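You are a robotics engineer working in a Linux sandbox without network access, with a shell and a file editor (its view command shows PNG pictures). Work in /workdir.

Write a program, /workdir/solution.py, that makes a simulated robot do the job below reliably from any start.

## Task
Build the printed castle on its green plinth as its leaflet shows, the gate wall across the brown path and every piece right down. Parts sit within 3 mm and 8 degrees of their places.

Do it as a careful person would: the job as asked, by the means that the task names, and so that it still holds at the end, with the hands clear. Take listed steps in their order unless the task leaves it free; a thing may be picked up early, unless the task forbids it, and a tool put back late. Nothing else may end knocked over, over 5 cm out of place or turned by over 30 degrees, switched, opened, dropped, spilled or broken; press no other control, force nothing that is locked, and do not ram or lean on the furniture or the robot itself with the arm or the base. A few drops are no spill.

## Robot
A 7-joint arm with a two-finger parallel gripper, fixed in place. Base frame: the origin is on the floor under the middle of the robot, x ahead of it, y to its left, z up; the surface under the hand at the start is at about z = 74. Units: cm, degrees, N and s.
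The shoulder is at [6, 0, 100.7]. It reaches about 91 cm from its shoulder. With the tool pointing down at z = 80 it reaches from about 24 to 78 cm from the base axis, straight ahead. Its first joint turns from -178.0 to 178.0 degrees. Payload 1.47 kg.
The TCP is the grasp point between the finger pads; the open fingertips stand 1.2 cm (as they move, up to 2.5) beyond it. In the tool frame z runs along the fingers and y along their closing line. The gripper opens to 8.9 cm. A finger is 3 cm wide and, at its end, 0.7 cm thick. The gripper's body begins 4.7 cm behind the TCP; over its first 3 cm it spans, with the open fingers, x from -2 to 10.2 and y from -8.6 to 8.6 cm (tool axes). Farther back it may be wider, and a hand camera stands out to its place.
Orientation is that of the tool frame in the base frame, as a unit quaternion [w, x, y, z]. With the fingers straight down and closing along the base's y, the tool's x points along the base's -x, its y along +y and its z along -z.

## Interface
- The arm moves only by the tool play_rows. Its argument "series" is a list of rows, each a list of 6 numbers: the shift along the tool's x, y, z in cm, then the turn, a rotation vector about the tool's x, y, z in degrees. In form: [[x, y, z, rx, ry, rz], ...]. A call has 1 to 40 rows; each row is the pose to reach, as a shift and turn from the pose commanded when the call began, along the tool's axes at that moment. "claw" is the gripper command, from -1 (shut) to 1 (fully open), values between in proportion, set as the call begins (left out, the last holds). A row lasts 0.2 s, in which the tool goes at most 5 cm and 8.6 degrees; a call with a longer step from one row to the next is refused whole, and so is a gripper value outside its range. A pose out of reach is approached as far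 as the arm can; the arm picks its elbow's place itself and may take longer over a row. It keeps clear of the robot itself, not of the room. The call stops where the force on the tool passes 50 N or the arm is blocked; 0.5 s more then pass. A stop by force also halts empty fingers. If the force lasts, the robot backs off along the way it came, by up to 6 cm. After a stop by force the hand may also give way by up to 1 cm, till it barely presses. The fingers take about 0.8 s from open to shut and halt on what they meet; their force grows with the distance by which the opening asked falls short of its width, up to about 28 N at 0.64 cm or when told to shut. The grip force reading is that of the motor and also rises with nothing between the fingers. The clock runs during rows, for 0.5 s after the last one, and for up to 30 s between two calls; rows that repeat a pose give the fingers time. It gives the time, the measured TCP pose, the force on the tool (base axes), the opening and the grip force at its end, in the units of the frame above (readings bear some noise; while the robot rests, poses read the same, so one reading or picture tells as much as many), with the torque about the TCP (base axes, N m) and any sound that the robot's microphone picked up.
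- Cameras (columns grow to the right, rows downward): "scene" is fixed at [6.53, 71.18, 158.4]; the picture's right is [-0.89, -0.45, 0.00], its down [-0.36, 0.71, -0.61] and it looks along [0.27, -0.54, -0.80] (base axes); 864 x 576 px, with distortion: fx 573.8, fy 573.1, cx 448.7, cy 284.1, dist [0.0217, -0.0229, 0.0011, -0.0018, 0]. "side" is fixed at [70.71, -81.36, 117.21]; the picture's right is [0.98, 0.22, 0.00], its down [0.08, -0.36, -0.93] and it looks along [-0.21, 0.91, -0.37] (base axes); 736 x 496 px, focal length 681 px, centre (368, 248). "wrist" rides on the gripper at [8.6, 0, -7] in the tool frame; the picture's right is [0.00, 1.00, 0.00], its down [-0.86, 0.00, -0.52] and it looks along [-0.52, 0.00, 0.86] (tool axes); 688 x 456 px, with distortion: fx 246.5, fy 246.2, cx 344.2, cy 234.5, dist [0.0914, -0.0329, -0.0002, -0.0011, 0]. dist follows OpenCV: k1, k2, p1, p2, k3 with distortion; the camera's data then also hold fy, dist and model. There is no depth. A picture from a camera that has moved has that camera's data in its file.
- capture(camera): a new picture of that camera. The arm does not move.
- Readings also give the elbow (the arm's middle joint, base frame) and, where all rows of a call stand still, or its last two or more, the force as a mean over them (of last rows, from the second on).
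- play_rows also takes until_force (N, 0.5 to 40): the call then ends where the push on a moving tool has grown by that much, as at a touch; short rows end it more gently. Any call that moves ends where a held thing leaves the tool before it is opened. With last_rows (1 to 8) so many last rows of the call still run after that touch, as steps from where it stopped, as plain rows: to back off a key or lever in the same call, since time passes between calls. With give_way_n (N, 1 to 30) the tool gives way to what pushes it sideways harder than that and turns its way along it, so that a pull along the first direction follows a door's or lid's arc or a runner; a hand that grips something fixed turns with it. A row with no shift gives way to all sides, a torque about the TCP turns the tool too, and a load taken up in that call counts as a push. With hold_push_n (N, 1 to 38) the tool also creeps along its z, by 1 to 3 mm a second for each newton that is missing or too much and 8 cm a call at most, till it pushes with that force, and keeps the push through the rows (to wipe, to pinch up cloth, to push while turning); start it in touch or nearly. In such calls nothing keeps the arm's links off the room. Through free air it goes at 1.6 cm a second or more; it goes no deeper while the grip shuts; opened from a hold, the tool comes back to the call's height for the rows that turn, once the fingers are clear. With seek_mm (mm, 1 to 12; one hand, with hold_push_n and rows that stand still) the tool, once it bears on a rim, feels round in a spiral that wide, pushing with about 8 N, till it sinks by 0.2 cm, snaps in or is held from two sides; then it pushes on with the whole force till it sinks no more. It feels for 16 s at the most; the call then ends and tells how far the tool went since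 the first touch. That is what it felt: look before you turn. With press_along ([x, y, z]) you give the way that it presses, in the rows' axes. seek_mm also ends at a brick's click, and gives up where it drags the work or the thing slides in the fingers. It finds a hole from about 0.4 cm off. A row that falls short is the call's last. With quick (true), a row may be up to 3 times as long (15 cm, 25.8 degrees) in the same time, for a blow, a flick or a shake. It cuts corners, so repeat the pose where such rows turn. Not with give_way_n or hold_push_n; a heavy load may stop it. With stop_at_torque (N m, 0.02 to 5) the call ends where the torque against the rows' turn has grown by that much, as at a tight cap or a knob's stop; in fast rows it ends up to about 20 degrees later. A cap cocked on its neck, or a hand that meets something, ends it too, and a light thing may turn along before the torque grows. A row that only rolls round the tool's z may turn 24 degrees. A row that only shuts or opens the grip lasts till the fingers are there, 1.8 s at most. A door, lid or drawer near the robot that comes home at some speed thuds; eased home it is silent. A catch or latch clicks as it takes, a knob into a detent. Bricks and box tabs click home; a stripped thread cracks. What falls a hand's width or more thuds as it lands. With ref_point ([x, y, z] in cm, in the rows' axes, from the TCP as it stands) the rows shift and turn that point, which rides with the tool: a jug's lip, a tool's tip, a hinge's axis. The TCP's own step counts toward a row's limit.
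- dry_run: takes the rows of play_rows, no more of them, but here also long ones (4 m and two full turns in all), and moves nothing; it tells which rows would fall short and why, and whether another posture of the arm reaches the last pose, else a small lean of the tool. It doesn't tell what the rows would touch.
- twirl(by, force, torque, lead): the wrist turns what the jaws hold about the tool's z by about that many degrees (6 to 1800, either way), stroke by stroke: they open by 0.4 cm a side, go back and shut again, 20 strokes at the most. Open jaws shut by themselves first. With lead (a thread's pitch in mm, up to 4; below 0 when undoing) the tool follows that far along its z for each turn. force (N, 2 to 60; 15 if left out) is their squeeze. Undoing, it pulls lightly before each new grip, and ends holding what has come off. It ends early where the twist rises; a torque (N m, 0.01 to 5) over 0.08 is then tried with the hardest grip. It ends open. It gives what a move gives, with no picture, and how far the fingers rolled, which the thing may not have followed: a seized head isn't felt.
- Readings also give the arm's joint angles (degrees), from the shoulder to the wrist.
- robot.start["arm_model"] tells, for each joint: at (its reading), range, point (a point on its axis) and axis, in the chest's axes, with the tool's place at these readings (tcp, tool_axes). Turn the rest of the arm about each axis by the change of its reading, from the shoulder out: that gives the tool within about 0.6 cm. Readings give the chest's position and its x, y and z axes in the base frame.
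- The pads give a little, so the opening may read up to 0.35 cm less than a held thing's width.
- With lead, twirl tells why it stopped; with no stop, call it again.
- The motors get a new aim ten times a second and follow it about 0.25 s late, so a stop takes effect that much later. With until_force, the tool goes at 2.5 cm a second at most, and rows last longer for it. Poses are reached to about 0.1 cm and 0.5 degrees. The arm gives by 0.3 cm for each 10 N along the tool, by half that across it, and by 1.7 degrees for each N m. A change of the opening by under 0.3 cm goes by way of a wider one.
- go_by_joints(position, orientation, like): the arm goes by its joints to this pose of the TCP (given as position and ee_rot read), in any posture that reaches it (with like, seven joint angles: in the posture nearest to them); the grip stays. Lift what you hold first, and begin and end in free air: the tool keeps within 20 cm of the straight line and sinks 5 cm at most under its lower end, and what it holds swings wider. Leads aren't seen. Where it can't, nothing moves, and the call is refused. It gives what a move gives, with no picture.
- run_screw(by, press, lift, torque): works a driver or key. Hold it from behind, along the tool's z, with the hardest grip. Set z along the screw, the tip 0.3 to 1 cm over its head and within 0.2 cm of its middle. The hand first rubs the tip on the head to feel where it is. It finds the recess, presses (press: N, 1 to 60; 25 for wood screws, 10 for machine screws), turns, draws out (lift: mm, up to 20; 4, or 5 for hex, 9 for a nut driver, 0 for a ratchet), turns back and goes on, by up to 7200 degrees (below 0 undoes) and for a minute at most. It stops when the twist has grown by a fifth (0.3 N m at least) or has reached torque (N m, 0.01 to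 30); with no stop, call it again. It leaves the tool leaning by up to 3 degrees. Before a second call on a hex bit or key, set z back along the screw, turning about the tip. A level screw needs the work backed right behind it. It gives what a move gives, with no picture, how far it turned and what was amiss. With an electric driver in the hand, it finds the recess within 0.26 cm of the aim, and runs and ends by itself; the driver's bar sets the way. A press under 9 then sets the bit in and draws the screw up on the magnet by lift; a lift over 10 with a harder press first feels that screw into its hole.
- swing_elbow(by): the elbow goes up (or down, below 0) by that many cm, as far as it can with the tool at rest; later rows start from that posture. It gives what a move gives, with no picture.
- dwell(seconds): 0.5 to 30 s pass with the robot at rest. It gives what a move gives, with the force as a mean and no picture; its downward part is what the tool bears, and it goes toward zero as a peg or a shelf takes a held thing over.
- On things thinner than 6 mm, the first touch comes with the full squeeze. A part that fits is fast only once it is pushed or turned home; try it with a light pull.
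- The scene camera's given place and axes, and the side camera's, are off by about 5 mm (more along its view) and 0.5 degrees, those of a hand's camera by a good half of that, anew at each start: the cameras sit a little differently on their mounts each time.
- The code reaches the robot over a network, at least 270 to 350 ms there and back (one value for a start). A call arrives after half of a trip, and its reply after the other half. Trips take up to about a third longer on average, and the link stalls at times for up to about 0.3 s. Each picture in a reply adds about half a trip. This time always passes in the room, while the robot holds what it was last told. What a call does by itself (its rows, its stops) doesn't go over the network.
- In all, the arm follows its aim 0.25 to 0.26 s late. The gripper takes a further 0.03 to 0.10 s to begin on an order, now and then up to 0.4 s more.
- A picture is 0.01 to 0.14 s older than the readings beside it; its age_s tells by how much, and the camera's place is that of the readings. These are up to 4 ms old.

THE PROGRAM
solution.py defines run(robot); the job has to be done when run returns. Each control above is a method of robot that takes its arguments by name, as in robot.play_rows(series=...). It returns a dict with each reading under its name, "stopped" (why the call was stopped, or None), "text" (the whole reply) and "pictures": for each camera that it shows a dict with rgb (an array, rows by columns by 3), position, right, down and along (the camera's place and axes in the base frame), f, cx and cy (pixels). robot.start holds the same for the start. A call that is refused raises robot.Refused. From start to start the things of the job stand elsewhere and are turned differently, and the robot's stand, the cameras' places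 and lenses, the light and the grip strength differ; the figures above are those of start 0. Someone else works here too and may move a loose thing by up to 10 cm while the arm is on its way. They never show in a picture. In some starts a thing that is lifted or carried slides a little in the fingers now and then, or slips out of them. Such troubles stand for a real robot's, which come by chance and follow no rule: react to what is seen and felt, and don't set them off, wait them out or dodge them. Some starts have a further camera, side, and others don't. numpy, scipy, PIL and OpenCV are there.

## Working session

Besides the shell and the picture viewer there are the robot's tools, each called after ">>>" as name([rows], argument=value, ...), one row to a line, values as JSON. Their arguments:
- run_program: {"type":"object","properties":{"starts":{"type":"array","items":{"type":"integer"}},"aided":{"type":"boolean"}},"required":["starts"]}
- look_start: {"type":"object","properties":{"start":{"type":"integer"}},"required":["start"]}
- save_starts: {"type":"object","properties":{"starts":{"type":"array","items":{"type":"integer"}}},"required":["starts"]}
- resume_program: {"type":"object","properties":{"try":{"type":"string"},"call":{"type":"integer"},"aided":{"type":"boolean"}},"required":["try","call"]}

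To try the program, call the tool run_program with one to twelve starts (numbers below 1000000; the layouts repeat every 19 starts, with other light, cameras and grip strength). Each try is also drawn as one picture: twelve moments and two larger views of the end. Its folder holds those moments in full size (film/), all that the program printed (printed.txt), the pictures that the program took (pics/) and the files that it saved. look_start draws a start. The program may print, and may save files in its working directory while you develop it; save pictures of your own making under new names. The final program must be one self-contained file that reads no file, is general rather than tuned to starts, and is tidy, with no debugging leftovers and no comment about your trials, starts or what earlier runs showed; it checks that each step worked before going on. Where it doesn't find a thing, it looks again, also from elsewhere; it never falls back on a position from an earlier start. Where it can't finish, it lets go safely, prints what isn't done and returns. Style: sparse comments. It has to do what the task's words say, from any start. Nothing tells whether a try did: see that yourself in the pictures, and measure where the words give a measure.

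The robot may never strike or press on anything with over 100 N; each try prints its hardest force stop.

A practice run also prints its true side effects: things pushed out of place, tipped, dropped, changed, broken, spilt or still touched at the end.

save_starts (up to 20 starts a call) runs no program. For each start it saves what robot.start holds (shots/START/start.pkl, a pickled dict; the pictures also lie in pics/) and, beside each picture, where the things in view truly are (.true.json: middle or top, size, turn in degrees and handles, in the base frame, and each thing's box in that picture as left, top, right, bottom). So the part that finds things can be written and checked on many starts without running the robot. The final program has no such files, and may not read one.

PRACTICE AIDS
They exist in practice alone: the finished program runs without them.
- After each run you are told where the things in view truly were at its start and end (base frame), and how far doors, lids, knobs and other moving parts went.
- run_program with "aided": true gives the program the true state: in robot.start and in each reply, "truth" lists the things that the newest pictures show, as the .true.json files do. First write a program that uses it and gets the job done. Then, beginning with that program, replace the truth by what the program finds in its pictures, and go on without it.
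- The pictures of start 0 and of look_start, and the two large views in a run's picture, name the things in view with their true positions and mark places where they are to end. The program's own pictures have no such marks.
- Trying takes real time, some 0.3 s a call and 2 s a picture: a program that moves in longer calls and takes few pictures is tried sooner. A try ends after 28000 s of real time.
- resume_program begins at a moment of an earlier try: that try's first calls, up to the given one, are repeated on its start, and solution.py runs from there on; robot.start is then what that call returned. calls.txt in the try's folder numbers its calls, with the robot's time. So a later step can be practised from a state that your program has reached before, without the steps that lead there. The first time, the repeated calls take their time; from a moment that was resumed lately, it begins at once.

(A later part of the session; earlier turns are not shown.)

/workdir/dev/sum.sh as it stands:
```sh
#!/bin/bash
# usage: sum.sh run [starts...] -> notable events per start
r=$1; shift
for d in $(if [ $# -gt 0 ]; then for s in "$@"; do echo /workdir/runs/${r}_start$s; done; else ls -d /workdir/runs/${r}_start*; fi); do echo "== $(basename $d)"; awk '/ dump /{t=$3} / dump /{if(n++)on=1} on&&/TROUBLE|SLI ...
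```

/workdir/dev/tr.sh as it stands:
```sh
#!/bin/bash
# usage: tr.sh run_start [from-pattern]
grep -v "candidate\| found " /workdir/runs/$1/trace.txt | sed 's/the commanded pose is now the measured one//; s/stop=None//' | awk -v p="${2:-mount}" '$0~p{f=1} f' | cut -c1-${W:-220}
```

>>> run_program(starts=[203,204,205,207,199,196,197,194,193,191,190,192])

```text
start 203: the program ran to its end; ended at 1054 s after 485 calls; force stops 0; side effects: none; picture: runs/014_start203/film.png
truly, at the start (base frame, cm): castle plinth middle [40.3, 35.3, 75.3], turned -42.0 degrees; round tower middle [32.8, 12.4, 77.9], turned -144.0 degrees; tower battlement middle [23.6, 27.9, 75.2], turned 18.0 degrees; pointed turret middle [10.0, 66.0, 77.0], turned 178.0 degrees; round tower middle [27.6, 46.9, 77.9], turned -112.0 degrees; tower battlement middle [36.5, 57.3, 75.2], turned -87.0 degrees; pointed turret middle [19.6, 36.3, 77.0], turned 67.0 degrees; round tower middle [31.3, 70.1, 77.9], turned -57.0 degrees; tower battlement middle [17.4, 55.3, 75.2], turned -66.0 degrees; pointed turret middle [9.6, 40.9, 77.0], turned -40.0 degrees; round tower middle [24.4, 72.7, 77.9], turned -124.0 degrees; tower battlement middle [4.8, 46.2, 75.2], turned -110.0 degrees; pointed turret middle [27.9, 62.5, 77.0], turned -49.0 degrees; plain wall middle [45.9, 13.8, 76.6], turned -45.0 degrees; plain wall middle [53.5, 22.7, 76.6], turned 73.0 degrees; plain wall middle [64.6, 23.2, 76.6], turned 63.0 degrees
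truly, at the end (base frame, cm): castle plinth middle [40.3, 35.3, 75.3], turned -42.0 degrees; round tower middle [39.7, 45.9, 79.5], turned -132.0 degrees; tower battlement middle [50.9, 36.0, 83.8], turned 49.0 degrees; pointed turret middle [40.9, 24.8, 87.1], turned 135.0 degrees; round tower middle [50.9, 35.9, 79.5], turned -132.0 degrees; tower battlement middle [39.7, 46.0, 83.8], turned -132.0 degrees; pointed turret middle [51.0, 36.0, 87.1], turned 50.0 degrees; round tower middle [29.7, 34.7, 79.5], turned -132.0 degrees; tower battlement middle [29.7, 34.7, 83.8], turned -87.0 degrees; pointed turret middle [29.8, 34.7, 87.1], turned -39.0 degrees; round tower middle [40.9, 24.8, 79.5], turned -131.0 degrees; tower battlement middle [40.9, 24.8, 83.8], turned -176.0 degrees; pointed turret middle [39.7, 46.0, 87.1], turned -43.0 degrees; plain wall middle [34.7, 40.3, 78.2], turned 48.0 degrees; plain wall middle [45.4, 40.9, 78.2], turned -42.0 degrees; plain wall middle [45.9, 30.4, 78.2], turned 48.0 degrees
Setback: the battlement wasn't where it had been.
The castle stands.

start 204: the program ran to its end; ended at 4220 s after 1661 calls; force stops 0; side effects: castle tower on the floor; picture: runs/014_start204/film.png
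truly, at the start (base frame, cm): castle plinth middle [42.8, 28.5, 75.3], turned 135.0 degrees; round tower middle [23.8, 33.3, 77.9], turned 24.0 degrees; tower battlement middle [14.7, 46.3, 75.2], turned -144.0 degrees; pointed turret middle [26.7, 46.4, 77.0], turned 33.0 degrees; round tower middle [35.1, 43.4, 77.9], turned 7.0 degrees; tower battlement middle [13.8, 64.2, 75.2], turned -75.0 degrees; pointed turret middle [25.7, 68.2, 77.0], turned 86.0 degrees; round tower middle [45.9, 47.7, 77.9], turned 166.0 degrees; tower battlement middle [32.0, 54.8, 75.2], turned -61.0 degrees; pointed turret middle [20.8, 56.1, 77.0], turned -91.0 degrees; round tower middle [44.9, 56.7, 77.9], turned -42.0 degrees; tower battlement middle [37.6, 62.2, 75.2], turned 43.0 degrees; pointed turret middle [63.1, 38.3, 77.0], turned -119.0 degrees; plain wall middle [55.7, 8.8, 76.6], turned -34.0 degrees; plain wall middle [59.2, 17.9, 76.6], turned -171.0 degrees; plain wall middle [75.8, 19.8, 76.6], turned 32.0 degrees
truly, at the end (base frame, cm): castle plinth middle [42.8, 28.7, 75.3], turned 135.0 degrees; round tower middle [63.7, 23.9, 76.2], turned -149.0 degrees; tower battlement middle [14.7, 46.3, 75.2], turned -144.0 degrees; pointed turret middle [26.7, 46.4, 77.0], turned 33.0 degrees; round tower middle [70.3, -17.9, 2.2], turned -61.0 degrees; tower battlement middle [13.8, 64.2, 75.2], turned -75.0 degrees; pointed turret middle [25.7, 68.2, 77.0], turned 86.0 degrees; round tower middle [44.7, 9.7, 76.2], turned -131.0 degrees; tower battlement middle [32.0, 54.8, 75.2], turned -61.0 degrees; pointed turret middle [20.8, 56.1, 77.0], turned -91.0 degrees; round tower middle [42.9, 39.3, 79.5], turned 45.0 degrees; tower battlement middle [37.6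, 62.2, 75.2], turned 43.0 degrees; pointed turret middle [63.1, 38.3, 77.0], turned -119.0 degrees; plain wall middle [51.1, 19.6, 75.6], turned 45.0 degrees; plain wall middle [37.8, 22.7, 78.2], turned 130.0 degrees; plain wall middle [36.9, 33.7, 78.2], turned 44.0 degrees
Setback: the tower isn't to be seen.
Setback: the tower isn't to be seen.
Setback: the tower isn't to be seen.
Setback: the tower isn't to be seen.
Setback: the tower isn't to be seen.
Setback: the tower isn't to be seen.
Setback: the tower isn't to be seen.
Setback: the tower isn't to be seen.
Not in place: tower, tower, tower, wall, wall, wall, gate wall, keep, battlement, battlement, battlement, battlement, turret, turret, turret, turret, storey, roof, flag.

start 205: the program ran to its end; ended at 1075 s after 507 calls; force stops 0; side effects: none; picture: runs/014_start205/film.png
truly, at the start (base frame, cm): castle plinth middle [54.9, 22.9, 75.3], turned -46.0 degrees; round tower middle [30.8, 21.3, 77.9], turned -90.0 degrees; tower battlement middle [22.5, 40.2, 75.2], turned 68.0 degrees; pointed turret middle [38.1, 52.6, 77.0], turned -109.0 degrees; round tower middle [44.4, 33.7, 77.9], turned 130.0 degrees; tower battlement middle [50.8, 41.5, 75.2], turned -21.0 degrees; pointed turret middle [33.6, 33.9, 77.0], turned 86.0 degrees; round tower middle [22.1, 28.9, 77.9], turned 119.0 degrees; tower battlement middle [53.0, 57.2, 75.2], turned -98.0 degrees; pointed turret middle [17.8, 51.2, 77.0], turned -29.0 degrees; round tower middle [38.4, 13.6, 77.9], turned -98.0 degrees; tower battlement middle [43.9, 47.5, 75.2], turned -22.0 degrees; pointed turret middle [41.4, 58.9, 77.0], turned 27.0 degrees; plain wall middle [62.5, -0.8, 76.6], turned -46.0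 degrees; plain wall middle [73.0, 11.3, 76.6], turned 142.0 degrees; plain wall middle [65.8, 4.2, 76.6], turned 155.0 degrees
truly, at the end (base frame, cm): castle plinth middle [54.9, 22.9, 75.3], turned -46.0 degrees; round tower middle [44.3, 23.0, 79.5], turned -45.0 degrees; tower battlement middle [44.4, 23.1, 83.8], turned 43.0 degrees; pointed turret middle [55.2, 33.5, 87.1], turned 133.0 degrees; round tower middle [65.6, 22.7, 79.5], turned 134.0 degrees; tower battlement middle [65.6, 22.7, 83.8], turned -91.0 degrees; pointed turret middle [65.6, 22.7, 87.1], turned 45.0 degrees; round tower middle [54.8, 12.3, 79.5], turned 44.0 degrees; tower battlement middle [54.8, 12.3, 83.8], turned -90.0 degrees; pointed turret middle [54.8, 12.3, 87.1], turned -137.0 degrees; round tower middle [55.1, 33.5, 79.5], turned -46.0 degrees; tower battlement middle [55.1, 33.5, 83.8], turned -91.0 degrees; pointed turret middle [44.4, 23.1, 87.1], turned 42.0 degrees; plain wall middle [60.2, 17.6, 78.2], turned 44.0 degrees; plain wall middle [60.4, 28.1, 78.2], turned 134.0 degrees; plain wall middle [49.7, 28.3, 78.2], turned -136.0 degrees
Setback: the arm stopped on its way (fell short).
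Setback: the arm stopped on its way (fell short).
Setback: the arm stopped on its way (fell short).
Setback: the arm stopped on its way (fell short).
The castle stands.

start 207: the program ran to its end; ended at 1043 s after 487 calls; force stops 0; side effects: none; picture: runs/014_start207/film.png
truly, at the start (base frame, cm): castle plinth middle [56.2, 15.2, 75.3], turned -45.0 degrees; round tower middle [37.8, 21.3, 77.9], turned 173.0 degrees; tower battlement middle [17.0, 32.8, 75.2], turned -47.0 degrees; pointed turret middle [33.9, 28.8, 77.0], turned 11.0 degrees; round tower middle [39.2, 40.5, 77.9], turned 74.0 degrees; tower battlement middle [20.4, 42.3, 75.2], turned -179.0 degrees; pointed turret middle [22.9, 26.3, 77.0], turned -44.0 degrees; round tower middle [32.6, 14.2, 77.9], turned -80.0 degrees; tower battlement middle [27.9, 33.9, 75.2], turned -134.0 degrees; pointed turret middle [49.0, 54.9, 77.0], turned -109.0 degrees; round tower middle [72.5, 22.4, 77.9], turned 43.0 degrees; tower battlement middle [48.7, 33.4, 75.2], turned -165.0 degrees; pointed turret middle [34.4, 56.1, 77.0], turned 179.0 degrees; plain wall middle [66.3, -10.6, 76.6], turned -163.0 degrees; plain wall middle [72.8, 2.3, 76.6], turned -34.0 degrees; plain wall middle [78.6, 14.3, 76.6], turned -29.0 degrees
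truly, at the end (base frame, cm): castle plinth middle [56.2, 15.2, 75.3], turned -45.0 degrees; round tower middle [56.3, 25.8, 79.5], turned -135.0 degrees; tower battlement middle [45.7, 15.2, 83.8], turned -91.0 degrees; pointed turret middle [67.0, 15.2, 87.1], turned -44.0 degrees; round tower middle [56.2, 4.6, 79.5], turned 134.0 degrees; tower battlement middle [56.3, 4.6, 83.8], turned 133.0 degrees; pointed turret middle [56.3, 25.8, 87.1], turned -47.0 degrees; round tower middle [45.6, 15.2, 79.5], turned -45.0 degrees; tower battlement middle [56.3, 25.8, 83.8], turned 135.0 degrees; pointed turret middle [45.7, 15.2, 87.1], turned -135.0 degrees; round tower middle [66.9, 15.2, 79.5], turned -45.0 degrees; tower battlement middle [66.9, 15.2, 83.8], turned -135.0 degrees; pointed turret middle [56.3, 4.5, 87.1], turned 133.0 degrees; plain wall middle [51.0, 20.5, 78.2], turned -135.0 degrees; plain wall middle [61.6, 20.5, 78.2], turned -45.0 degrees; plain wall middle [61.6, 9.8, 78.2], turned 45.0 degrees
The castle stands.

start 199: the program ran to its end; ended at 1077 s after 467 calls; force stops 0; side effects: none; picture: runs/014_start199/film.png
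truly, at the start (base frame, cm): castle plinth middle [49.1, 29.3, 75.3], turned -45.0 degrees; round tower middle [25.4, 31.4, 77.9], turned 86.0 degrees; tower battlement middle [4.8, 51.9, 75.2], turned 99.0 degrees; pointed turret middle [32.0, 25.8, 77.0], turned -168.0 degrees; round tower middle [40.5, 55.1, 77.9], turned -103.0 degrees; tower battlement middle [28.0, 62.4, 75.2], turned -145.0 degrees; pointed turret middle [48.0, 65.0, 77.0], turned -85.0 degrees; round tower middle [15.4, 42.1, 77.9], turned -2.0 degrees; tower battlement middle [35.5, 48.3, 75.2], turned -38.0 degrees; pointed turret middle [19.0, 49.8, 77.0], turned -56.0 degrees; round tower middle [60.0, 44.3, 77.9], turned 176.0 degrees; tower battlement middle [27.6, 42.2, 75.2], turned 58.0 degrees; pointed turret middle [35.3, 37.8, 77.0], turned -66.0 degrees; plain wall middle [57.4, 0.7, 76.6], turned -111.0 degrees; plain wall middle [61.0, 13.0, 76.6], turned -69.0 degrees; plain wall middle [71.5, 22.2, 76.6], turned -100.0 degrees
truly, at the end (base frame, cm): castle plinth middle [49.1, 29.3, 75.3], turned -45.0 degrees; round tower middle [49.2, 39.9, 79.5], turned 135.0 degrees; tower battlement middle [49.2, 18.8, 83.8], turned 45.0 degrees; pointed turret middle [49.3, 39.9, 87.1], turned 47.0 degrees; round tower middle [38.5, 29.3, 79.5], turned -43.0 degrees; tower battlement middle [38.6, 29.4, 83.8], turned -180.0 degrees; pointed turret middle [49.2, 18.8, 87.1], turned -135.0 degrees; round tower middle [49.2, 18.8, 79.5], turned 44.0 degrees; tower battlement middle [59.8, 29.4, 83.8], turned -45.0 degrees; pointed turret middle [38.6, 29.4, 87.1], turned -46.0 degrees; round tower middle [59.8, 29.4, 79.5], turned -135.0 degrees; tower battlement middle [49.2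, 39.9, 83.8], turned 0.0 degrees; pointed turret middle [59.9, 29.4, 87.1], turned -134.0 degrees; plain wall middle [54.5, 24.1, 78.2], turned -135.0 degrees; plain wall middle [54.5, 34.6, 78.2], turned -45.0 degrees; plain wall middle [43.9, 34.7, 78.2], turned -136.0 degrees
The castle stands.

start 196: the program ran to its end; ended at 1198 s after 537 calls; force stops 0; side effects: none; picture: runs/014_start196/film.png
truly, at the start (base frame, cm): castle plinth middle [55.5, 11.0, 75.3], turned -90.0 degrees; round tower middle [74.0, 38.0, 77.9], turned -73.0 degrees; tower battlement middle [64.8, 36.7, 75.2], turned -98.0 degrees; pointed turret middle [68.4, 26.8, 77.0], turned 72.0 degrees; round tower middle [38.0, 15.2, 77.9], turned -141.0 degrees; tower battlement middle [45.4, 52.4, 75.2], turned 79.0 degrees; pointed turret middle [70.6, 47.4, 77.0], turned 75.0 degrees; round tower middle [39.8, 39.3, 77.9], turned -61.0 degrees; tower battlement middle [53.8, 38.4, 75.2], turned 161.0 degrees; pointed turret middle [38.4, 22.7, 77.0], turned -37.0 degrees; round tower middle [56.0, 27.9, 77.9], turned -163.0 degrees; tower battlement middle [70.5, 8.4, 75.2], turned -91.0 degrees; pointed turret middle [54.7, 47.0, 77.0], turned 129.0 degrees; plain wall middle [38.8, -0.3, 76.6], turned -107.0 degrees; plain wall middle [54.0, -16.2, 76.6], turned -47.0 degrees; plain wall middle [61.5, -12.6, 76.6], turned -83.0 degrees
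truly, at the end (base frame, cm): castle plinth middle [55.5, 11.0, 75.3], turned -90.0 degrees; round tower middle [48.0, 3.6, 79.5], turned -90.0 degrees; tower battlement middle [48.1, 18.5, 83.8], turned -136.0 degrees; pointed turret middle [63.1, 18.6, 87.1], turned -2.0 degrees; round tower middle [63.0, 18.6, 79.5], turned -180.0 degrees; tower battlement middle [48.1, 3.6, 83.8], turned 45.0 degrees; pointed turret middle [48.1, 3.6, 87.1], turned 89.0 degrees; round tower middle [48.0, 18.5, 79.5], turned -90.0 degrees; tower battlement middle [63.1, 18.6, 83.8], turned 135.0 degrees; pointed turret middle [63.1, 3.5, 87.1], turned -91.0 degrees; round tower middle [63.0, 3.5, 79.5], turned -180.0 degrees; tower battlement middle [63.1, 3.5, 83.8], turned -90.0 degrees; pointed turret middle [48.1, 18.5, 87.1], turned 89.0 degrees; plain wall middle [63.0, 11.1, 78.2], turned -90.0 degrees; plain wall middle [55.6, 18.5, 78.2], turned 0.0 degrees; plain wall middle [55.5, 3.6, 78.2], turned 0.0 degrees
The keep has slipped out of the fingers.
The flag has slipped out of the fingers.
The castle stands.

start 197: the program ran to its end; ended at 1295 s after 565 calls; force stops 0; side effects: none; picture: runs/014_start197/film.png
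truly, at the start (base frame, cm): castle plinth middle [56.2, 29.3, 75.3], turned -45.0 degrees; round tower middle [37.3, 53.9, 77.9], turned 33.0 degrees; tower battlement middle [29.6, 37.4, 75.2], turned 53.0 degrees; pointed turret middle [34.6, 43.7, 77.0], turned -2.0 degrees; round tower middle [17.9, 50.2, 77.9], turned -171.0 degrees; tower battlement middle [28.4, 66.6, 75.2], turned -95.0 degrees; pointed turret middle [38.8, 24.1, 77.0], turned 112.0 degrees; round tower middle [48.9, 49.0, 77.9], turned 28.0 degrees; tower battlement middle [41.8, 38.3, 75.2], turned -92.0 degrees; pointed turret middle [26.3, 54.1, 77.0], turned 8.0 degrees; round tower middle [39.9, 75.0, 77.9], turned 42.0 degrees; tower battlement middle [54.9, 62.5, 75.2], turned -152.0 degrees; pointed turret middle [41.6, 59.9, 77.0], turned 2.0 degrees; plain wall middle [64.9, 10.4, 76.6], turned -40.0 degrees; plain wall middle [69.4, 11.4, 76.6], turned -41.0 degrees; plain wall middle [77.8, 25.6, 76.6], turned 174.0 degrees
truly, at the end (base frame, cm): castle plinth middle [56.2, 29.4, 75.3], turned -45.0 degrees; round tower middle [56.2, 40.0, 79.5], turned 45.0 degrees; tower battlement middle [56.3, 40.0, 83.8], turned 45.0 degrees; pointed turret middle [66.9, 29.5, 87.1], turned -45.0 degrees; round tower middle [45.7, 29.4, 79.5], turned -135.0 degrees; tower battlement middle [45.7, 29.4, 83.8], turned -135.0 degrees; pointed turret middle [56.3, 40.0, 87.1], turned 135.0 degrees; round tower middle [66.8, 29.4, 79.5], turned 44.0 degrees; tower battlement middle [66.8, 29.4, 83.8], turned -179.0 degrees; pointed turret middle [56.3, 18.8, 87.1], turned -46.0 degrees; round tower middle [56.2, 18.8, 79.5], turned 45.0 degrees; tower battlement middle [56.3, 18.8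, 83.8], turned 180.0 degrees; pointed turret middle [45.7, 29.4, 87.1], turned -46.0 degrees; plain wall middle [51.0, 34.7, 78.2], turned 45.0 degrees; plain wall middle [61.5, 24.2, 78.2], turned 45.0 degrees; plain wall middle [61.5, 34.7, 78.2], turned 135.0 degrees
The tower has slipped out of the fingers.
The roof has slipped out of the fingers.
The flag has slipped out of the fingers.
The castle stands.

start 194: the program ran to its end; ended at 1216 s after 530 calls; force stops 0; side effects: none; picture: runs/014_start194/film.png
truly, at the start (base frame, cm): castle plinth middle [59.8, 25.8, 75.3], turned -45.0 degrees; round tower middle [46.5, 37.6, 77.9], turned -18.0 degrees; tower battlement middle [36.9, 29.6, 75.2], turned -72.0 degrees; pointed turret middle [41.1, 21.2, 77.0], turned 158.0 degrees; round tower middle [29.6, 35.8, 77.9], turned 160.0 degrees; tower battlement middle [67.8, 43.2, 75.2], turned 112.0 degrees; pointed turret middle [34.8, 53.2, 77.0], turned 158.0 degrees; round tower middle [53.2, 64.2, 77.9], turned 150.0 degrees; tower battlement middle [41.0, 44.0, 75.2], turned -55.0 degrees; pointed turret middle [24.7, 42.0, 77.0], turned -95.0 degrees; round tower middle [57.0, 46.1, 77.9], turned 168.0 degrees; tower battlement middle [51.4, 53.7, 75.2], turned -142.0 degrees; pointed turret middle [24.3, 57.0, 77.0], turned -40.0 degrees; plain wall middle [70.2, 6.5, 76.6], turned 135.0 degrees; plain wall middle [73.5, 11.0, 76.6], turned -50.0 degrees; plain wall middle [88.9, 17.7, 76.6], turned -59.0 degrees
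truly, at the end (base frame, cm): castle plinth middle [59.8, 25.8, 75.3], turned -45.0 degrees; round tower middle [70.4, 25.9, 79.5], turned 45.0 degrees; tower battlement middle [70.4, 25.9, 83.8], turned -90.0 degrees; pointed turret middle [70.4, 25.9, 87.1], turned 134.0 degrees; round tower middle [49.2, 25.8, 79.5], turned -135.0 degrees; tower battlement middle [59.8, 15.2, 83.7], turned 45.0 degrees; pointed turret middle [59.8, 36.5, 87.1], turned 133.0 degrees; round tower middle [59.8, 15.2, 79.5], turned 133.0 degrees; tower battlement middle [59.8, 36.5, 83.8], turned -90.0 degrees; pointed turret middle [49.2, 25.9, 87.1], turned -135.0 degrees; round tower middle [59.8, 36.4, 79.5], turned -135.0 degrees; tower battlement middle [49.2, 25.9, 83.8], turned -135.0 degrees; pointed turret middle [59.8, 15.3, 87.1], turned -137.0 degrees; plain wall middle [54.6, 31.2, 78.2], turned -135.0 degrees; plain wall middle [65.1, 31.2, 78.2], turned -45.0 degrees; plain wall middle [65.2, 20.6, 78.2], turned 45.0 degrees
Setback: the arm stopped on its way (fell short).
Setback: the arm stopped on its way (fell short).
The castle stands.

start 193: the program ran to its end; ended at 1125 s after 488 calls; force stops 0; side effects: none; picture: runs/014_start193/film.png
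truly, at the start (base frame, cm): castle plinth middle [40.0, 5.2, 75.3], turned -93.0 degrees; round tower middle [23.1, -0.4, 77.9], turned 149.0 degrees; tower battlement middle [28.8, 23.6, 75.2], turned -103.0 degrees; pointed turret middle [23.7, 16.3, 77.0], turned 153.0 degrees; round tower middle [35.1, 52.9, 77.9], turned -46.0 degrees; tower battlement middle [62.1, 35.7, 75.2], turned -112.0 degrees; pointed turret middle [23.4, 50.3, 77.0], turned -129.0 degrees; round tower middle [48.9, 37.5, 77.9], turned -59.0 degrees; tower battlement middle [31.4, 42.4, 75.2], turned 75.0 degrees; pointed turret middle [59.3, 43.8, 77.0], turned -172.0 degrees; round tower middle [42.2, 22.2, 77.9], turned 100.0 degrees; tower battlement middle [44.1, 45.9, 75.2], turned -134.0 degrees; pointed turret middle [33.6, 31.2, 77.0], turned 21.0 degrees; plain wall middle [33.4, -16.6, 76.6], turned -70.0 degrees; plain wall middle [40.4, -14.4, 76.6], turned -83.0 degrees; plain wall middle [55.0, -16.4, 76.6], turned -132.0 degrees
truly, at the end (base frame, cm): castle plinth middle [40.0, 5.2, 75.3], turned -93.0 degrees; round tower middle [32.9, 13.0, 79.5], turned 177.0 degrees; tower battlement middle [47.2, -2.7, 83.8], turned 177.0 degrees; pointed turret middle [47.9, 12.4, 87.1], turned 179.0 degrees; round tower middle [32.2, -1.9, 79.5], turned -93.0 degrees; tower battlement middle [47.8, 12.3, 83.8], turned 177.0 degrees; pointed turret middle [32.2, -2.0, 87.1], turned 176.0 degrees; round tower middle [47.9, 12.3, 79.5], turned -93.0 degrees; tower battlement middle [32.9, 13.0, 83.8], turned 42.0 degrees; pointed turret middle [33.0, 13.0, 87.1], turned 175.0 degrees; round tower middle [47.2, -2.7, 79.5], turned 87.0 degrees; tower battlement middle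 [32.2, -2.0, 83.8], turned 177.0 degrees; pointed turret middle [47.2, -2.6, 87.1], turned -2.0 degrees; plain wall middle [47.5, 4.8, 78.2], turned 87.0 degrees; plain wall middle [39.7, -2.3, 78.2], turned -3.0 degrees; plain wall middle [40.4, 12.6, 78.2], turned 177.0 degrees
Setback: the keep wasn't where it had been.
The castle stands.

start 191: the program ran to its end; ended at 1073 s after 480 calls; force stops 0; side effects: none; picture: runs/014_start191/film.png
truly, at the start (base frame, cm): castle plinth middle [55.5, 1.0, 75.3], turned -90.0 degrees; round tower middle [38.2, 24.8, 77.9], turned 103.0 degrees; tower battlement middle [37.6, 4.6, 75.2], turned 148.0 degrees; pointed turret middle [75.2, 43.3, 77.0], turned 179.0 degrees; round tower middle [36.6, 39.9, 77.9], turned -117.0 degrees; tower battlement middle [59.6, 29.4, 75.2], turned 136.0 degrees; pointed turret middle [68.5, 46.1, 77.0], turned 1.0 degrees; round tower middle [61.4, 20.8, 77.9], turned -93.0 degrees; tower battlement middle [60.7, 46.6, 75.2], turned 10.0 degrees; pointed turret middle [46.4, 18.4, 77.0], turned 151.0 degrees; round tower middle [80.0, 35.5, 77.9], turned -29.0 degrees; tower battlement middle [77.3, 22.6, 75.2], turned 141.0 degrees; pointed turret middle [47.4, 25.3, 77.0], turned 147.0 degrees; plain wall middle [52.0, -20.0, 76.6], turned 77.0 degrees; plain wall middle [59.7, -26.1, 76.6], turned -92.0 degrees; plain wall middle [70.0, -15.2, 76.6], turned -150.0 degrees
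truly, at the end (base frame, cm): castle plinth middle [55.5, 1.0, 75.3], turned -90.0 degrees; round tower middle [63.0, 8.5, 79.5], turned 91.0 degrees; tower battlement middle [63.1, -6.5, 83.8], turned 180.0 degrees; pointed turret middle [48.1, -6.5, 87.1], turned 87.0 degrees; round tower middle [48.0, 8.6, 79.5], turned -90.0 degrees; tower battlement middle [63.1, 8.5, 83.8], turned 90.0 degrees; pointed turret middle [48.1, 8.6, 87.1], turned -2.0 degrees; round tower middle [63.0, -6.5, 79.5], turned -90.0 degrees; tower battlement middle [48.1, -6.5, 83.8], turned -44.0 degrees; pointed turret middle [63.1, -6.5, 87.1], turned 89.0 degrees; round tower middle [48.0, -6.5, 79.5], turned -90.0 degrees; tower battlement middle [48.0, 8.6, 83.8], turned 135.0 degrees; pointed turret middle [63.1, 8.5, 87.1], turned 89.0 degrees; plain wall middle [63.1, 1.0, 78.2], turned -90.0 degrees; plain wall middle [55.6, -6.4, 78.2], turned 0.0 degrees; plain wall middle [55.5, 8.5, 78.2], turned 179.0 degrees
The castle stands.

start 190: the program ran to its end; ended at 1555 s after 591 calls; force stops 0; side effects: none; picture: runs/014_start190/film.png
truly, at the start (base frame, cm): castle plinth middle [52.7, 18.7, 75.3], turned -45.0 degrees; round tower middle [57.8, 33.9, 77.9], turned -142.0 degrees; tower battlement middle [31.3, 44.1, 75.2], turned -144.0 degrees; pointed turret middle [33.2, 22.5, 77.0], turned 98.0 degrees; round tower middle [36.4, 10.1, 77.9], turned -122.0 degrees; tower battlement middle [27.2, 30.8, 75.2], turned 112.0 degrees; pointed turret middle [15.8, 31.5, 77.0], turned 42.0 degrees; round tower middle [39.7, 48.3, 77.9], turned -69.0 degrees; tower battlement middle [36.0, 34.4, 75.2], turned 120.0 degrees; pointed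 turret middle [19.4, 47.3, 77.0], turned -81.0 degrees; round tower middle [48.6, 41.0, 77.9], turned -91.0 degrees; tower battlement middle [32.8, 56.2, 75.2], turned -174.0 degrees; pointed turret middle [8.7, 37.2, 77.0], turned -121.0 degrees; plain wall middle [64.4, -8.7, 76.6], turned 127.0 degrees; plain wall middle [68.6, -2.7, 76.6], turned 124.0 degrees; plain wall middle [74.9, 12.0, 76.6], turned 79.0 degrees
truly, at the end (base frame, cm): castle plinth middle [52.8, 18.8, 75.3], turned -45.0 degrees; round tower middle [79.0, 12.5, 77.9], turned 155.0 degrees; tower battlement middle [31.3, 44.1, 75.2], turned -144.0 degrees; pointed turret middle [33.2, 22.5, 77.0], turned 98.0 degrees; round tower middle [55.8, 67.0, 76.2], turned -103.0 degrees; tower battlement middle [27.2, 30.8, 75.2], turned 112.0 degrees; pointed turret middle [15.8, 31.5, 77.0], turned 42.0 degrees; round tower middle [52.8, 8.2, 79.5], turned -45.0 degrees; tower battlement middle [42.5, 38.5, 75.2], turned 90.0 degrees; pointed turret middle [19.4, 47.3, 77.0], turned -81.0 degrees; round tower middle [69.2, -2.9, 77.9], turned -46.0 degrees; tower battlement middle [32.8, 56.2, 75.2], turned -174.0 degrees; pointed turret middle [8.7, 37.2, 77.0], turned -121.0 degrees; plain wall middle [56.5, -2.8, 76.6], turned -140.0 degrees; plain wall middle [48.1, 55.3, 76.6], turned 180.0 degrees; plain wall middle [61.9, 27.0, 75.7], turned -45.0 degrees
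Setback: the keep wasn't where it had been.
Setback: the battlement can't be lined up with its seat.
Setback: the wall can't be gripped.
Setback: the wall can't be gripped.
Not in place: tower, tower, tower, wall, wall, wall, battlement, battlement, battlement, battlement, turret, turret, turret, turret, storey, roof, flag.

start 192: the simulator could not run this start; take another
```

```bash
cd /workdir; dev/sum.sh 014 204 190 | head -90
```

```text
== 014_start204
0106 move flag <37.7 15.3 74.0 yaw -139.8 tilt 0.0> 0 0.0 [40.2 -0.0] [-0.0 0.0] <6.7 55.3 74.0 yaw 180.0 tilt 0.0>
0312 held wall [0.4 0.6 0.6] [0.0, -0.0, -0.7] [0.0, 0.0, -0.0] SLID
0437 doubt gate wall
0477 gone gate wall <48.1 33.8 75.6 yaw 135.2 tilt 0.0>
0477 gone wall <37.5 33.8 75.6 yaw 45.2 tilt 0.0>
0477 gone wall <48.2 23.2 75.6 yaw -134.8 tilt 0.0>
0477 gone wall <37.6 23.2 75.6 yaw -44.8 tilt 0.0>
0477 gone tower <53.5 28.6 75.6 yaw 45.2 tilt 0.0>
0477 gone tower <42.9 17.9 75.6 yaw 45.2 tilt 0.0>
0477 gone tower <32.2 28.5 75.6 yaw 45.2 tilt 0.0>
0477 found tower <61.7 27.2 76.1 yaw -59.0 tilt 90.0> 0.0
0477 found wall <49.5 21.3 76.6 yaw -135.5 tilt 112.5> -0.3
0477 found wall <48.5 33.8 75.6 yaw 135.1 tilt 0.0> 0.4
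0477 found wall <36.9 33.7 75.6 yaw 43.7 tilt 0.0> -0.1
0477 found tower <46.9 7.6 76.2 yaw 138.1 tilt 90.0> 0.0
0477 found wall <37.3 23.2 80.7 yaw 130.4 tilt 174.6> -0.3
0477 !the tower isn't to be seen
1556 found wall <37.4 22.4 75.6 yaw 129.9 tilt 5.6> -0.3
1556 !the tower isn't to be seen
== 014_start190
0366 stuck gate wall [0 0]
0366 held wall [0.3 0.4 0.6] [0.1, -0.1, 0.0] [-4.3, -4.0, 0.0] SLID
0419 !the keep wasn't where it had been
0427 found keep <88.0 5.4 74.0 yaw -174.3 tilt 0.0> 0.0
0454 move keep <88.0 5.4 74.0 yaw -174.3 tilt 0.0> 0 1.2 [5.7 30.0] [-20.0 30.0] <65.5 0.0 74.0 yaw 160.0 tilt 0.0>
0531 !the battlement can't be lined up with its seat
0575 gone wall <58.0 13.5 75.6 yaw -135.0 tilt 0.0>
0575 gone wall <47.4 24.1 75.6 yaw -135.0 tilt 0.0>
0575 gone wall <58.0 24.1 75.6 yaw -45.0 tilt 0.0>
0575 gone tower <52.7 29.4 75.6 yaw 45.0 tilt 0.0>
0575 found wall <60.1 25.3 76.7 yaw 134.9 tilt 113.7> -0.3
0575 found wall <47.1 23.6 75.6 yaw 42.1 tilt 0.0> 0.0
0575 found wall <61.2 58.2 81.8 yaw 114.7 tilt 114.7> 0.0
0575 found tower <72.1 20.7 76.1 yaw -172.5 tilt 90.0> 0.0
0701 gone tower <42.1 18.8 75.6 yaw 45.0 tilt 0.0>
0701 gone tower <63.3 18.8 75.6 yaw 45.0 tilt 0.0>
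0701 found tower <41.5 14.5 76.1 yaw -130.8 tilt 90.0> 0.0
0701 found tower <60.0 8.4 75.6 yaw 44.4 tilt 90.0> 0.0
0990 move wall <47.1 23.6 75.6 yaw 42.1 tilt 0.0> 0 0.6 [42.1 6.0] [0.0 6.0] <48.0 55.3 74.0 yaw 0.0 tilt 0.0>
1038 found tower <59.5 66.2 76.2 yaw 167.2 tilt 90.0> 0.0
1038 found wall <60.1 11.2 76.3 yaw 44.9 tilt 108.6> -0.3
1112 move tower <41.5 14.5 76.1 yaw -130.8 tilt 90.0> 0 2.1 [229.2 -42.0] [-60.0 48.0] <69.0 -2.8 74.0 yaw -46.1 tilt 0.0>
1112 held tower [0.3 0.3 0.5] [-0.0, 0.0, 0.1] [-0.1, -0.2, 0.3] SLID
1196 move tower <72.1 20.7 76.1 yaw -172.5 tilt 90.0> 0 5.5 [187.4 -18.0] [-60.0 58.0] <78.3 13.4 74.5 yaw -88.0 tilt 14.0>
1196 held tower [0.2 0.2 0.4] [-0.2, 0.3, -1.2] [-0.0, -0.1, 1.1] SLID
1246 found tower <83.8 5.8 76.2 yaw 126.0 tilt 90.0> 0.0
1268 move tower <83.8 5.8 76.2 yaw 126.0 tilt 90.0> 0 2.1 [125.9 -42.0] [-60.0 48.0] <78.8 12.6 74.0 yaw -25.2 tilt 0.0>
1337 move wall <60.1 11.2 76.3 yaw 44.9 tilt 108.6> 1 14.9 [224.8 -43.5] [80.0 48.0] <58.9 -3.2 79.8 yaw 170.0 tilt 90.0>
1383 found wall <58.7 -6.0 74.7 yaw -95.7 tilt 90.0> -0.2
1410 move wall <58.7 -6.0 74.7 yaw -95.7 tilt 90.0> 1 11.0 [264.2 -34.0] [80.0 56.0] <53.8 -2.3 79.8 yaw 170.0 tilt 90.0>
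1478 move wall <53.8 -2.3 79.8 yaw 170.0 tilt 90.0> 0 3.3 [-10.0 -34.0] [40.0 56.0] <56.4 -2.8 74.0 yaw -140.0 tilt 0.0>
1533 !the wall can't be gripped
```

View /workdir/runs/014_start204/film.png

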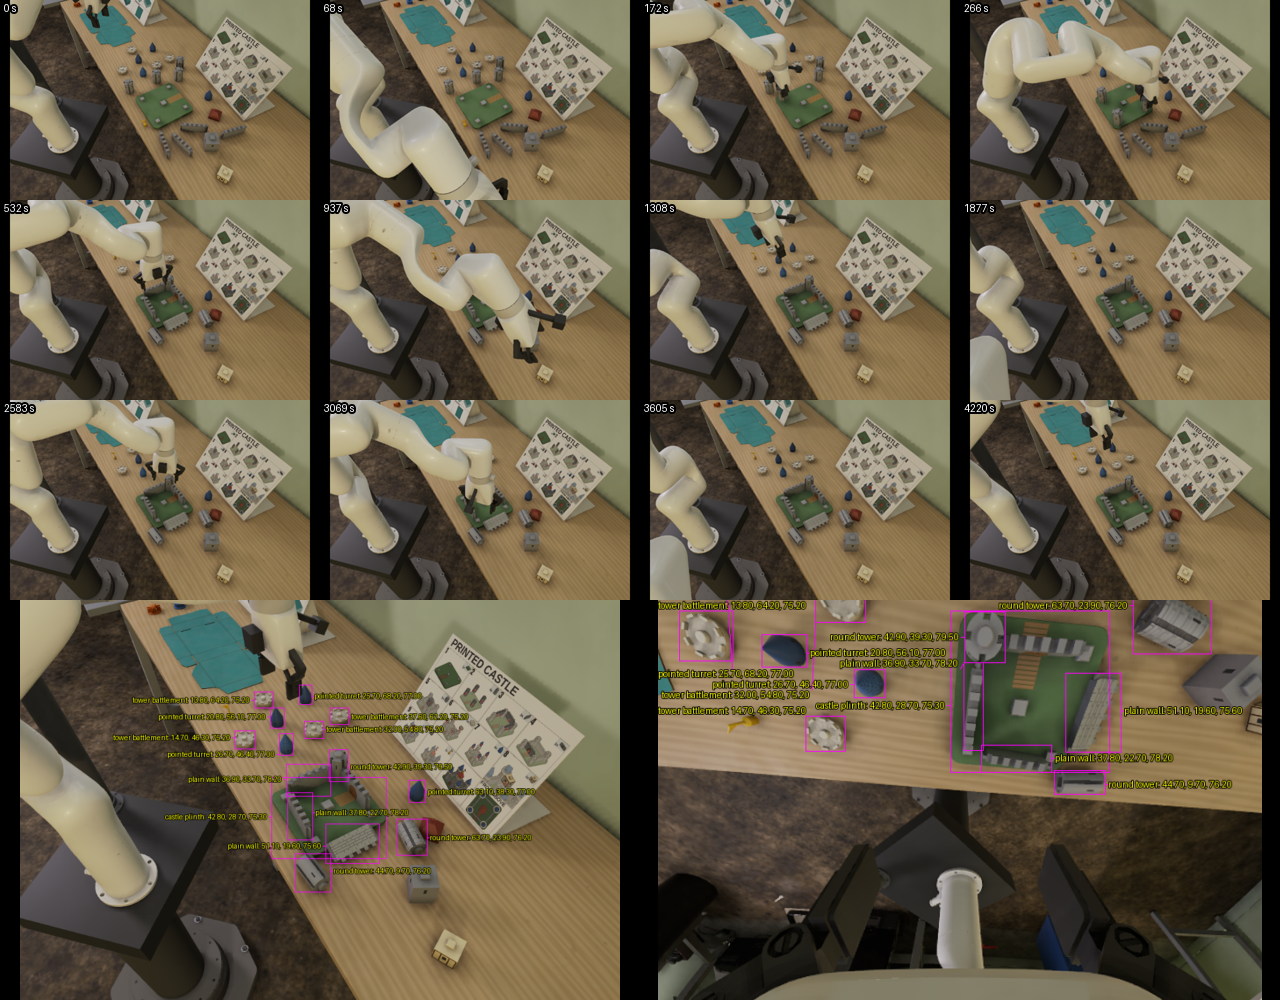

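```bash
cd /workdir; W=230 dev/tr.sh 014_start204 "dump 0437" | head -48
```

```text
1324 dump 0437
1324 STEP gate wall 3.35 <48.74 6.89 74.00 yaw 123.6 tilt 0.0> [180.00 0.00] 3.60
1325 play 3 [41.28, 28.76, 90.44] [-0.19, 0.1, 0.22] {} t=439.5 F=[-0.1, 0.3, 0.2] op=2.62 g=0 q=[15, -4, 24, 134, 0, 42, 15]  
1327 play 14 [48.74, 6.89, 88.14] [-0.04, -0.02, -0.01] {'claw': -0.18827508455467856} t=443.6 F=[1.2, 0.3, -0.3] op=3.63 g=0 q=[-1, 0, 10, 132, 0, 48, 65]  ['mean force: [0.14, 0.01, 0.03]']
1330 play 3 [48.74, 6.89, 84.2] [0.17, -0.2, 0.06] {} t=446.1 F=[0.5, 0.5, -0.3] op=3.63 g=0 q=[-1, 4, 10, 135, -1, 41, 66]  
1332 look <48.95 6.69 84.19 yaw -56.7 tilt 179.8>
1332 confirm wall 0.88 [-0.03, 0.09, 0.0] -0.02
1333 play 2 [48.71, 6.98, 84.2] [-0.05, 0.0, 0.03] {} t=448.5 F=[-0.4, -0.7, 0.4] op=3.63 g=0 q=[0, 4, 10, 135, -2, 41, 67]  
1335 play 3 [48.71, 6.98, 78.5] [-0.26, 0.25, -0.07] {'until_force': 5} t=452.2 F=[-0.2, -0.4, 0.9] op=3.63 g=0 q=[0, 12, 9, 137, -3, 32, 69]  
1337 look <48.49 7.25 78.41 yaw -56.8 tilt 179.7>
1337 confirm wall 0.74 [-0.03, 0.02, 0.0] -0.01
1337 miss [-0.32, 0.02, 0.08]
1339 play 3 [48.49, 7.25, 78.41] [-0.04, -0.02, 0.04] {'claw': -1.0} t=455.2 F=[-0.6, 0.1, -0.5] op=1.41 g=28 q=[0, 12, 9, 137, -3, 32, 69]  ['mean force: [0.2, 0.1, -0.13]']
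1342 look <48.48 7.25 78.41 yaw -56.8 tilt 179.8>
1342 gripped 0.78 [-0.03, 0.01, -0.01] [0.28, 0.03, -0.14]
1349 play 26 [47.96, 34.03, 90.35] [-0.05, -0.14, 0.38] {} t=462.5 F=[0.5, 0.3, 0.1] op=1.41 g=28 q=[20, 17, 22, 106, -8, 58, 89]  ['mean force: [-0.06, -0.1, -0.81]']
1351 look <47.93 33.90 90.70 yaw -44.4 tilt 179.9>
1351 held wall [0.82 0.79 0.62] [0.0, 0.0, 0.01] [0.0, 0.0, 0.08] 
1351 castle <42.85 28.50 74.00 yaw 135.4 tilt 0.0> 0.67 0.88 205
1351 error [-0.13, 0.1, 10.71] [-0.12, -0.13, 0.13]
1354 play 3 [47.91, 34.07, 87.39] [0.02, 0.01, -0.03] {} t=465.4 F=[0.5, 0.3, 0.2] op=1.41 g=28 q=[20, 20, 21, 108, -9, 53, 90]  
1356 look <47.97 34.12 87.34 yaw -44.4 tilt 179.9>
1356 held wall [0.82 0.79 0.63] [0.0, -0.0, -0.0] [0.0, 0.0, 0.02] 
1357 castle <42.86 28.51 74.00 yaw 135.4 tilt 0.0> 0.66 0.85 420
1357 error [0.0, -0.08, 7.34] [-0.13, -0.15, 0.11]
1362 play 3 [47.92, 34.08, 79.77] [-0.04, 0.33, 3.69] {'until_force': 4} t=469.5 F=[0.1, -0.3, -1.1] op=1.41 g=28 q=[22, 24, 20, 109, -11, 48, 92] stop=stopped in row 2: the force on the tool changed by as much as was asked; the c
1362 push 4 [-0.04, 0.33, 3.47] [0.1, -0.3, -1.1]
1370 play 2 [47.92, 34.08, 79.65] [0.25, 0.03, 0.44] {'until_force': 8} t=473.7 F=[0.0, 0.0, 0.2] op=1.41 g=28 q=[23, 28, 18, 111, -13, 44, 93] stop=stopped in row 2: the force on the tool changed by as much as was asked; the comm
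1370 push 8 [0.25, 0.03, 0.1] [0.0, 0.0, 0.2]
1373 play 3 [48.17, 34.11, 80.09] [0.01, 0.02, 0.01] {'claw': -0.41149943630214203} t=475.5 F=[0.2, 0.4, 0.2] op=2.67 g=0 q=[23, 28, 18, 110, -13, 44, 93]  ['mean force: [0.18, -0.22, -0.03]']
1374 play 5 [48.18, 34.13, 91.1] [-0.25, -0.19, -0.31] {} t=477.5 F=[-0.5, 0.0, -0.3] op=2.67 g=0 q=[22, 17, 20, 106, -8, 58, 89]  
1375 look <47.99 34.00 90.71 yaw -44.7 tilt 179.0>
1375 stays wall 0.26 183 [0.01, -0.14, -0.08] [-0.7, -0.98, -0.84]
1375 NOTE doubt gate wall
1375 dump 0477
1377 play 3 [45.31, 26.63, 90.48] [0.08, 0.08, 0.09] {} t=479.9 F=[-0.4, 0.0, 0.1] op=2.67 g=0 q=[18, 5, 17, 122, -2, 53, 101]  
1378 play 3 [44.2, 24.33, 90.4] [0.02, -0.09, 0.35] {'claw': 1.0} t=481.7 F=[0.0, -0.1, 1.6] op=8.87 g=0 q=[17, 1, 16, 126, 0, 53, 105]  ['mean force: [-0.33, -0.13, 0.04]']
1380 look <44.28 24.25 90.70 yaw -72.3 tilt 179.6>
1381 play 3 [43.51, 24.68, 90.69] [-0.07, 0.14, 0.05] {} t=484.2 F=[0.5, -0.2, -0.7] op=8.87 g=0 q=[19, 0, 17, 127, -8, 53, 92]  
1383 play 15 [40.16, 26.35, 90.63] [-0.02, -0.13, -0.05] {'claw': 1.0} t=488.2 F=[-0.1, -0.1, 0.9] op=8.87 g=0 q=[40, -16, -4, 158, -4, 7, 3]  ['mean force: [0.35, 0.28, -0.05]']
1385 look <40.19 26.32 90.54 yaw 37.6 tilt 149.7>
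1386 play 3 [43.87, 29.18, 90.45] [-0.1, 0.05, 0.04] {} t=490.6 F=[0.7, 0.1, 0.2] op=8.87 g=0 q=[43, -2, -5, 133, 0, 36, 0]  
1388 play 4 [46.32, 31.09, 90.4] [-0.03, 0.04, 0.0] {'claw': 1.0} t=492.4 F=[-0.9, -1.3, 0.1] op=8.87 g=0 q=[42, 11, -5, 114, 1, 55, 0]  ['mean force: [-0.05, 0.25, -0.23]']
1390 look <46.33 31.20 90.39 yaw 37.5 tilt 179.8>
1391 play 3 [44.97, 31.19, 90.39] [0.08, -0.04, 0.05] {} t=495.1 F=[-1.5, -0.5, 0.6] op=8.87 g=0 q=[41, 10, -2, 116, 0, 54, -20]  
1394 play 15 [39.24, 30.77, 90.4] [0.1, 0.04, 0.01] {'claw': 1.0} t=499.7 F=[0.9, 0.4, 0.9] op=8.87 g=0 q=[38, 1, 5, 126, 0, 52, -105]  ['mean force: [-0.37, -0.3, 0.13]']
1395 look <39.39 30.88 90.35 yaw 147.3 tilt 180.0>
1396 castle <42.89 28.57 74.00 yaw 135.2 tilt 0.0> 0.24 0.52 925
```

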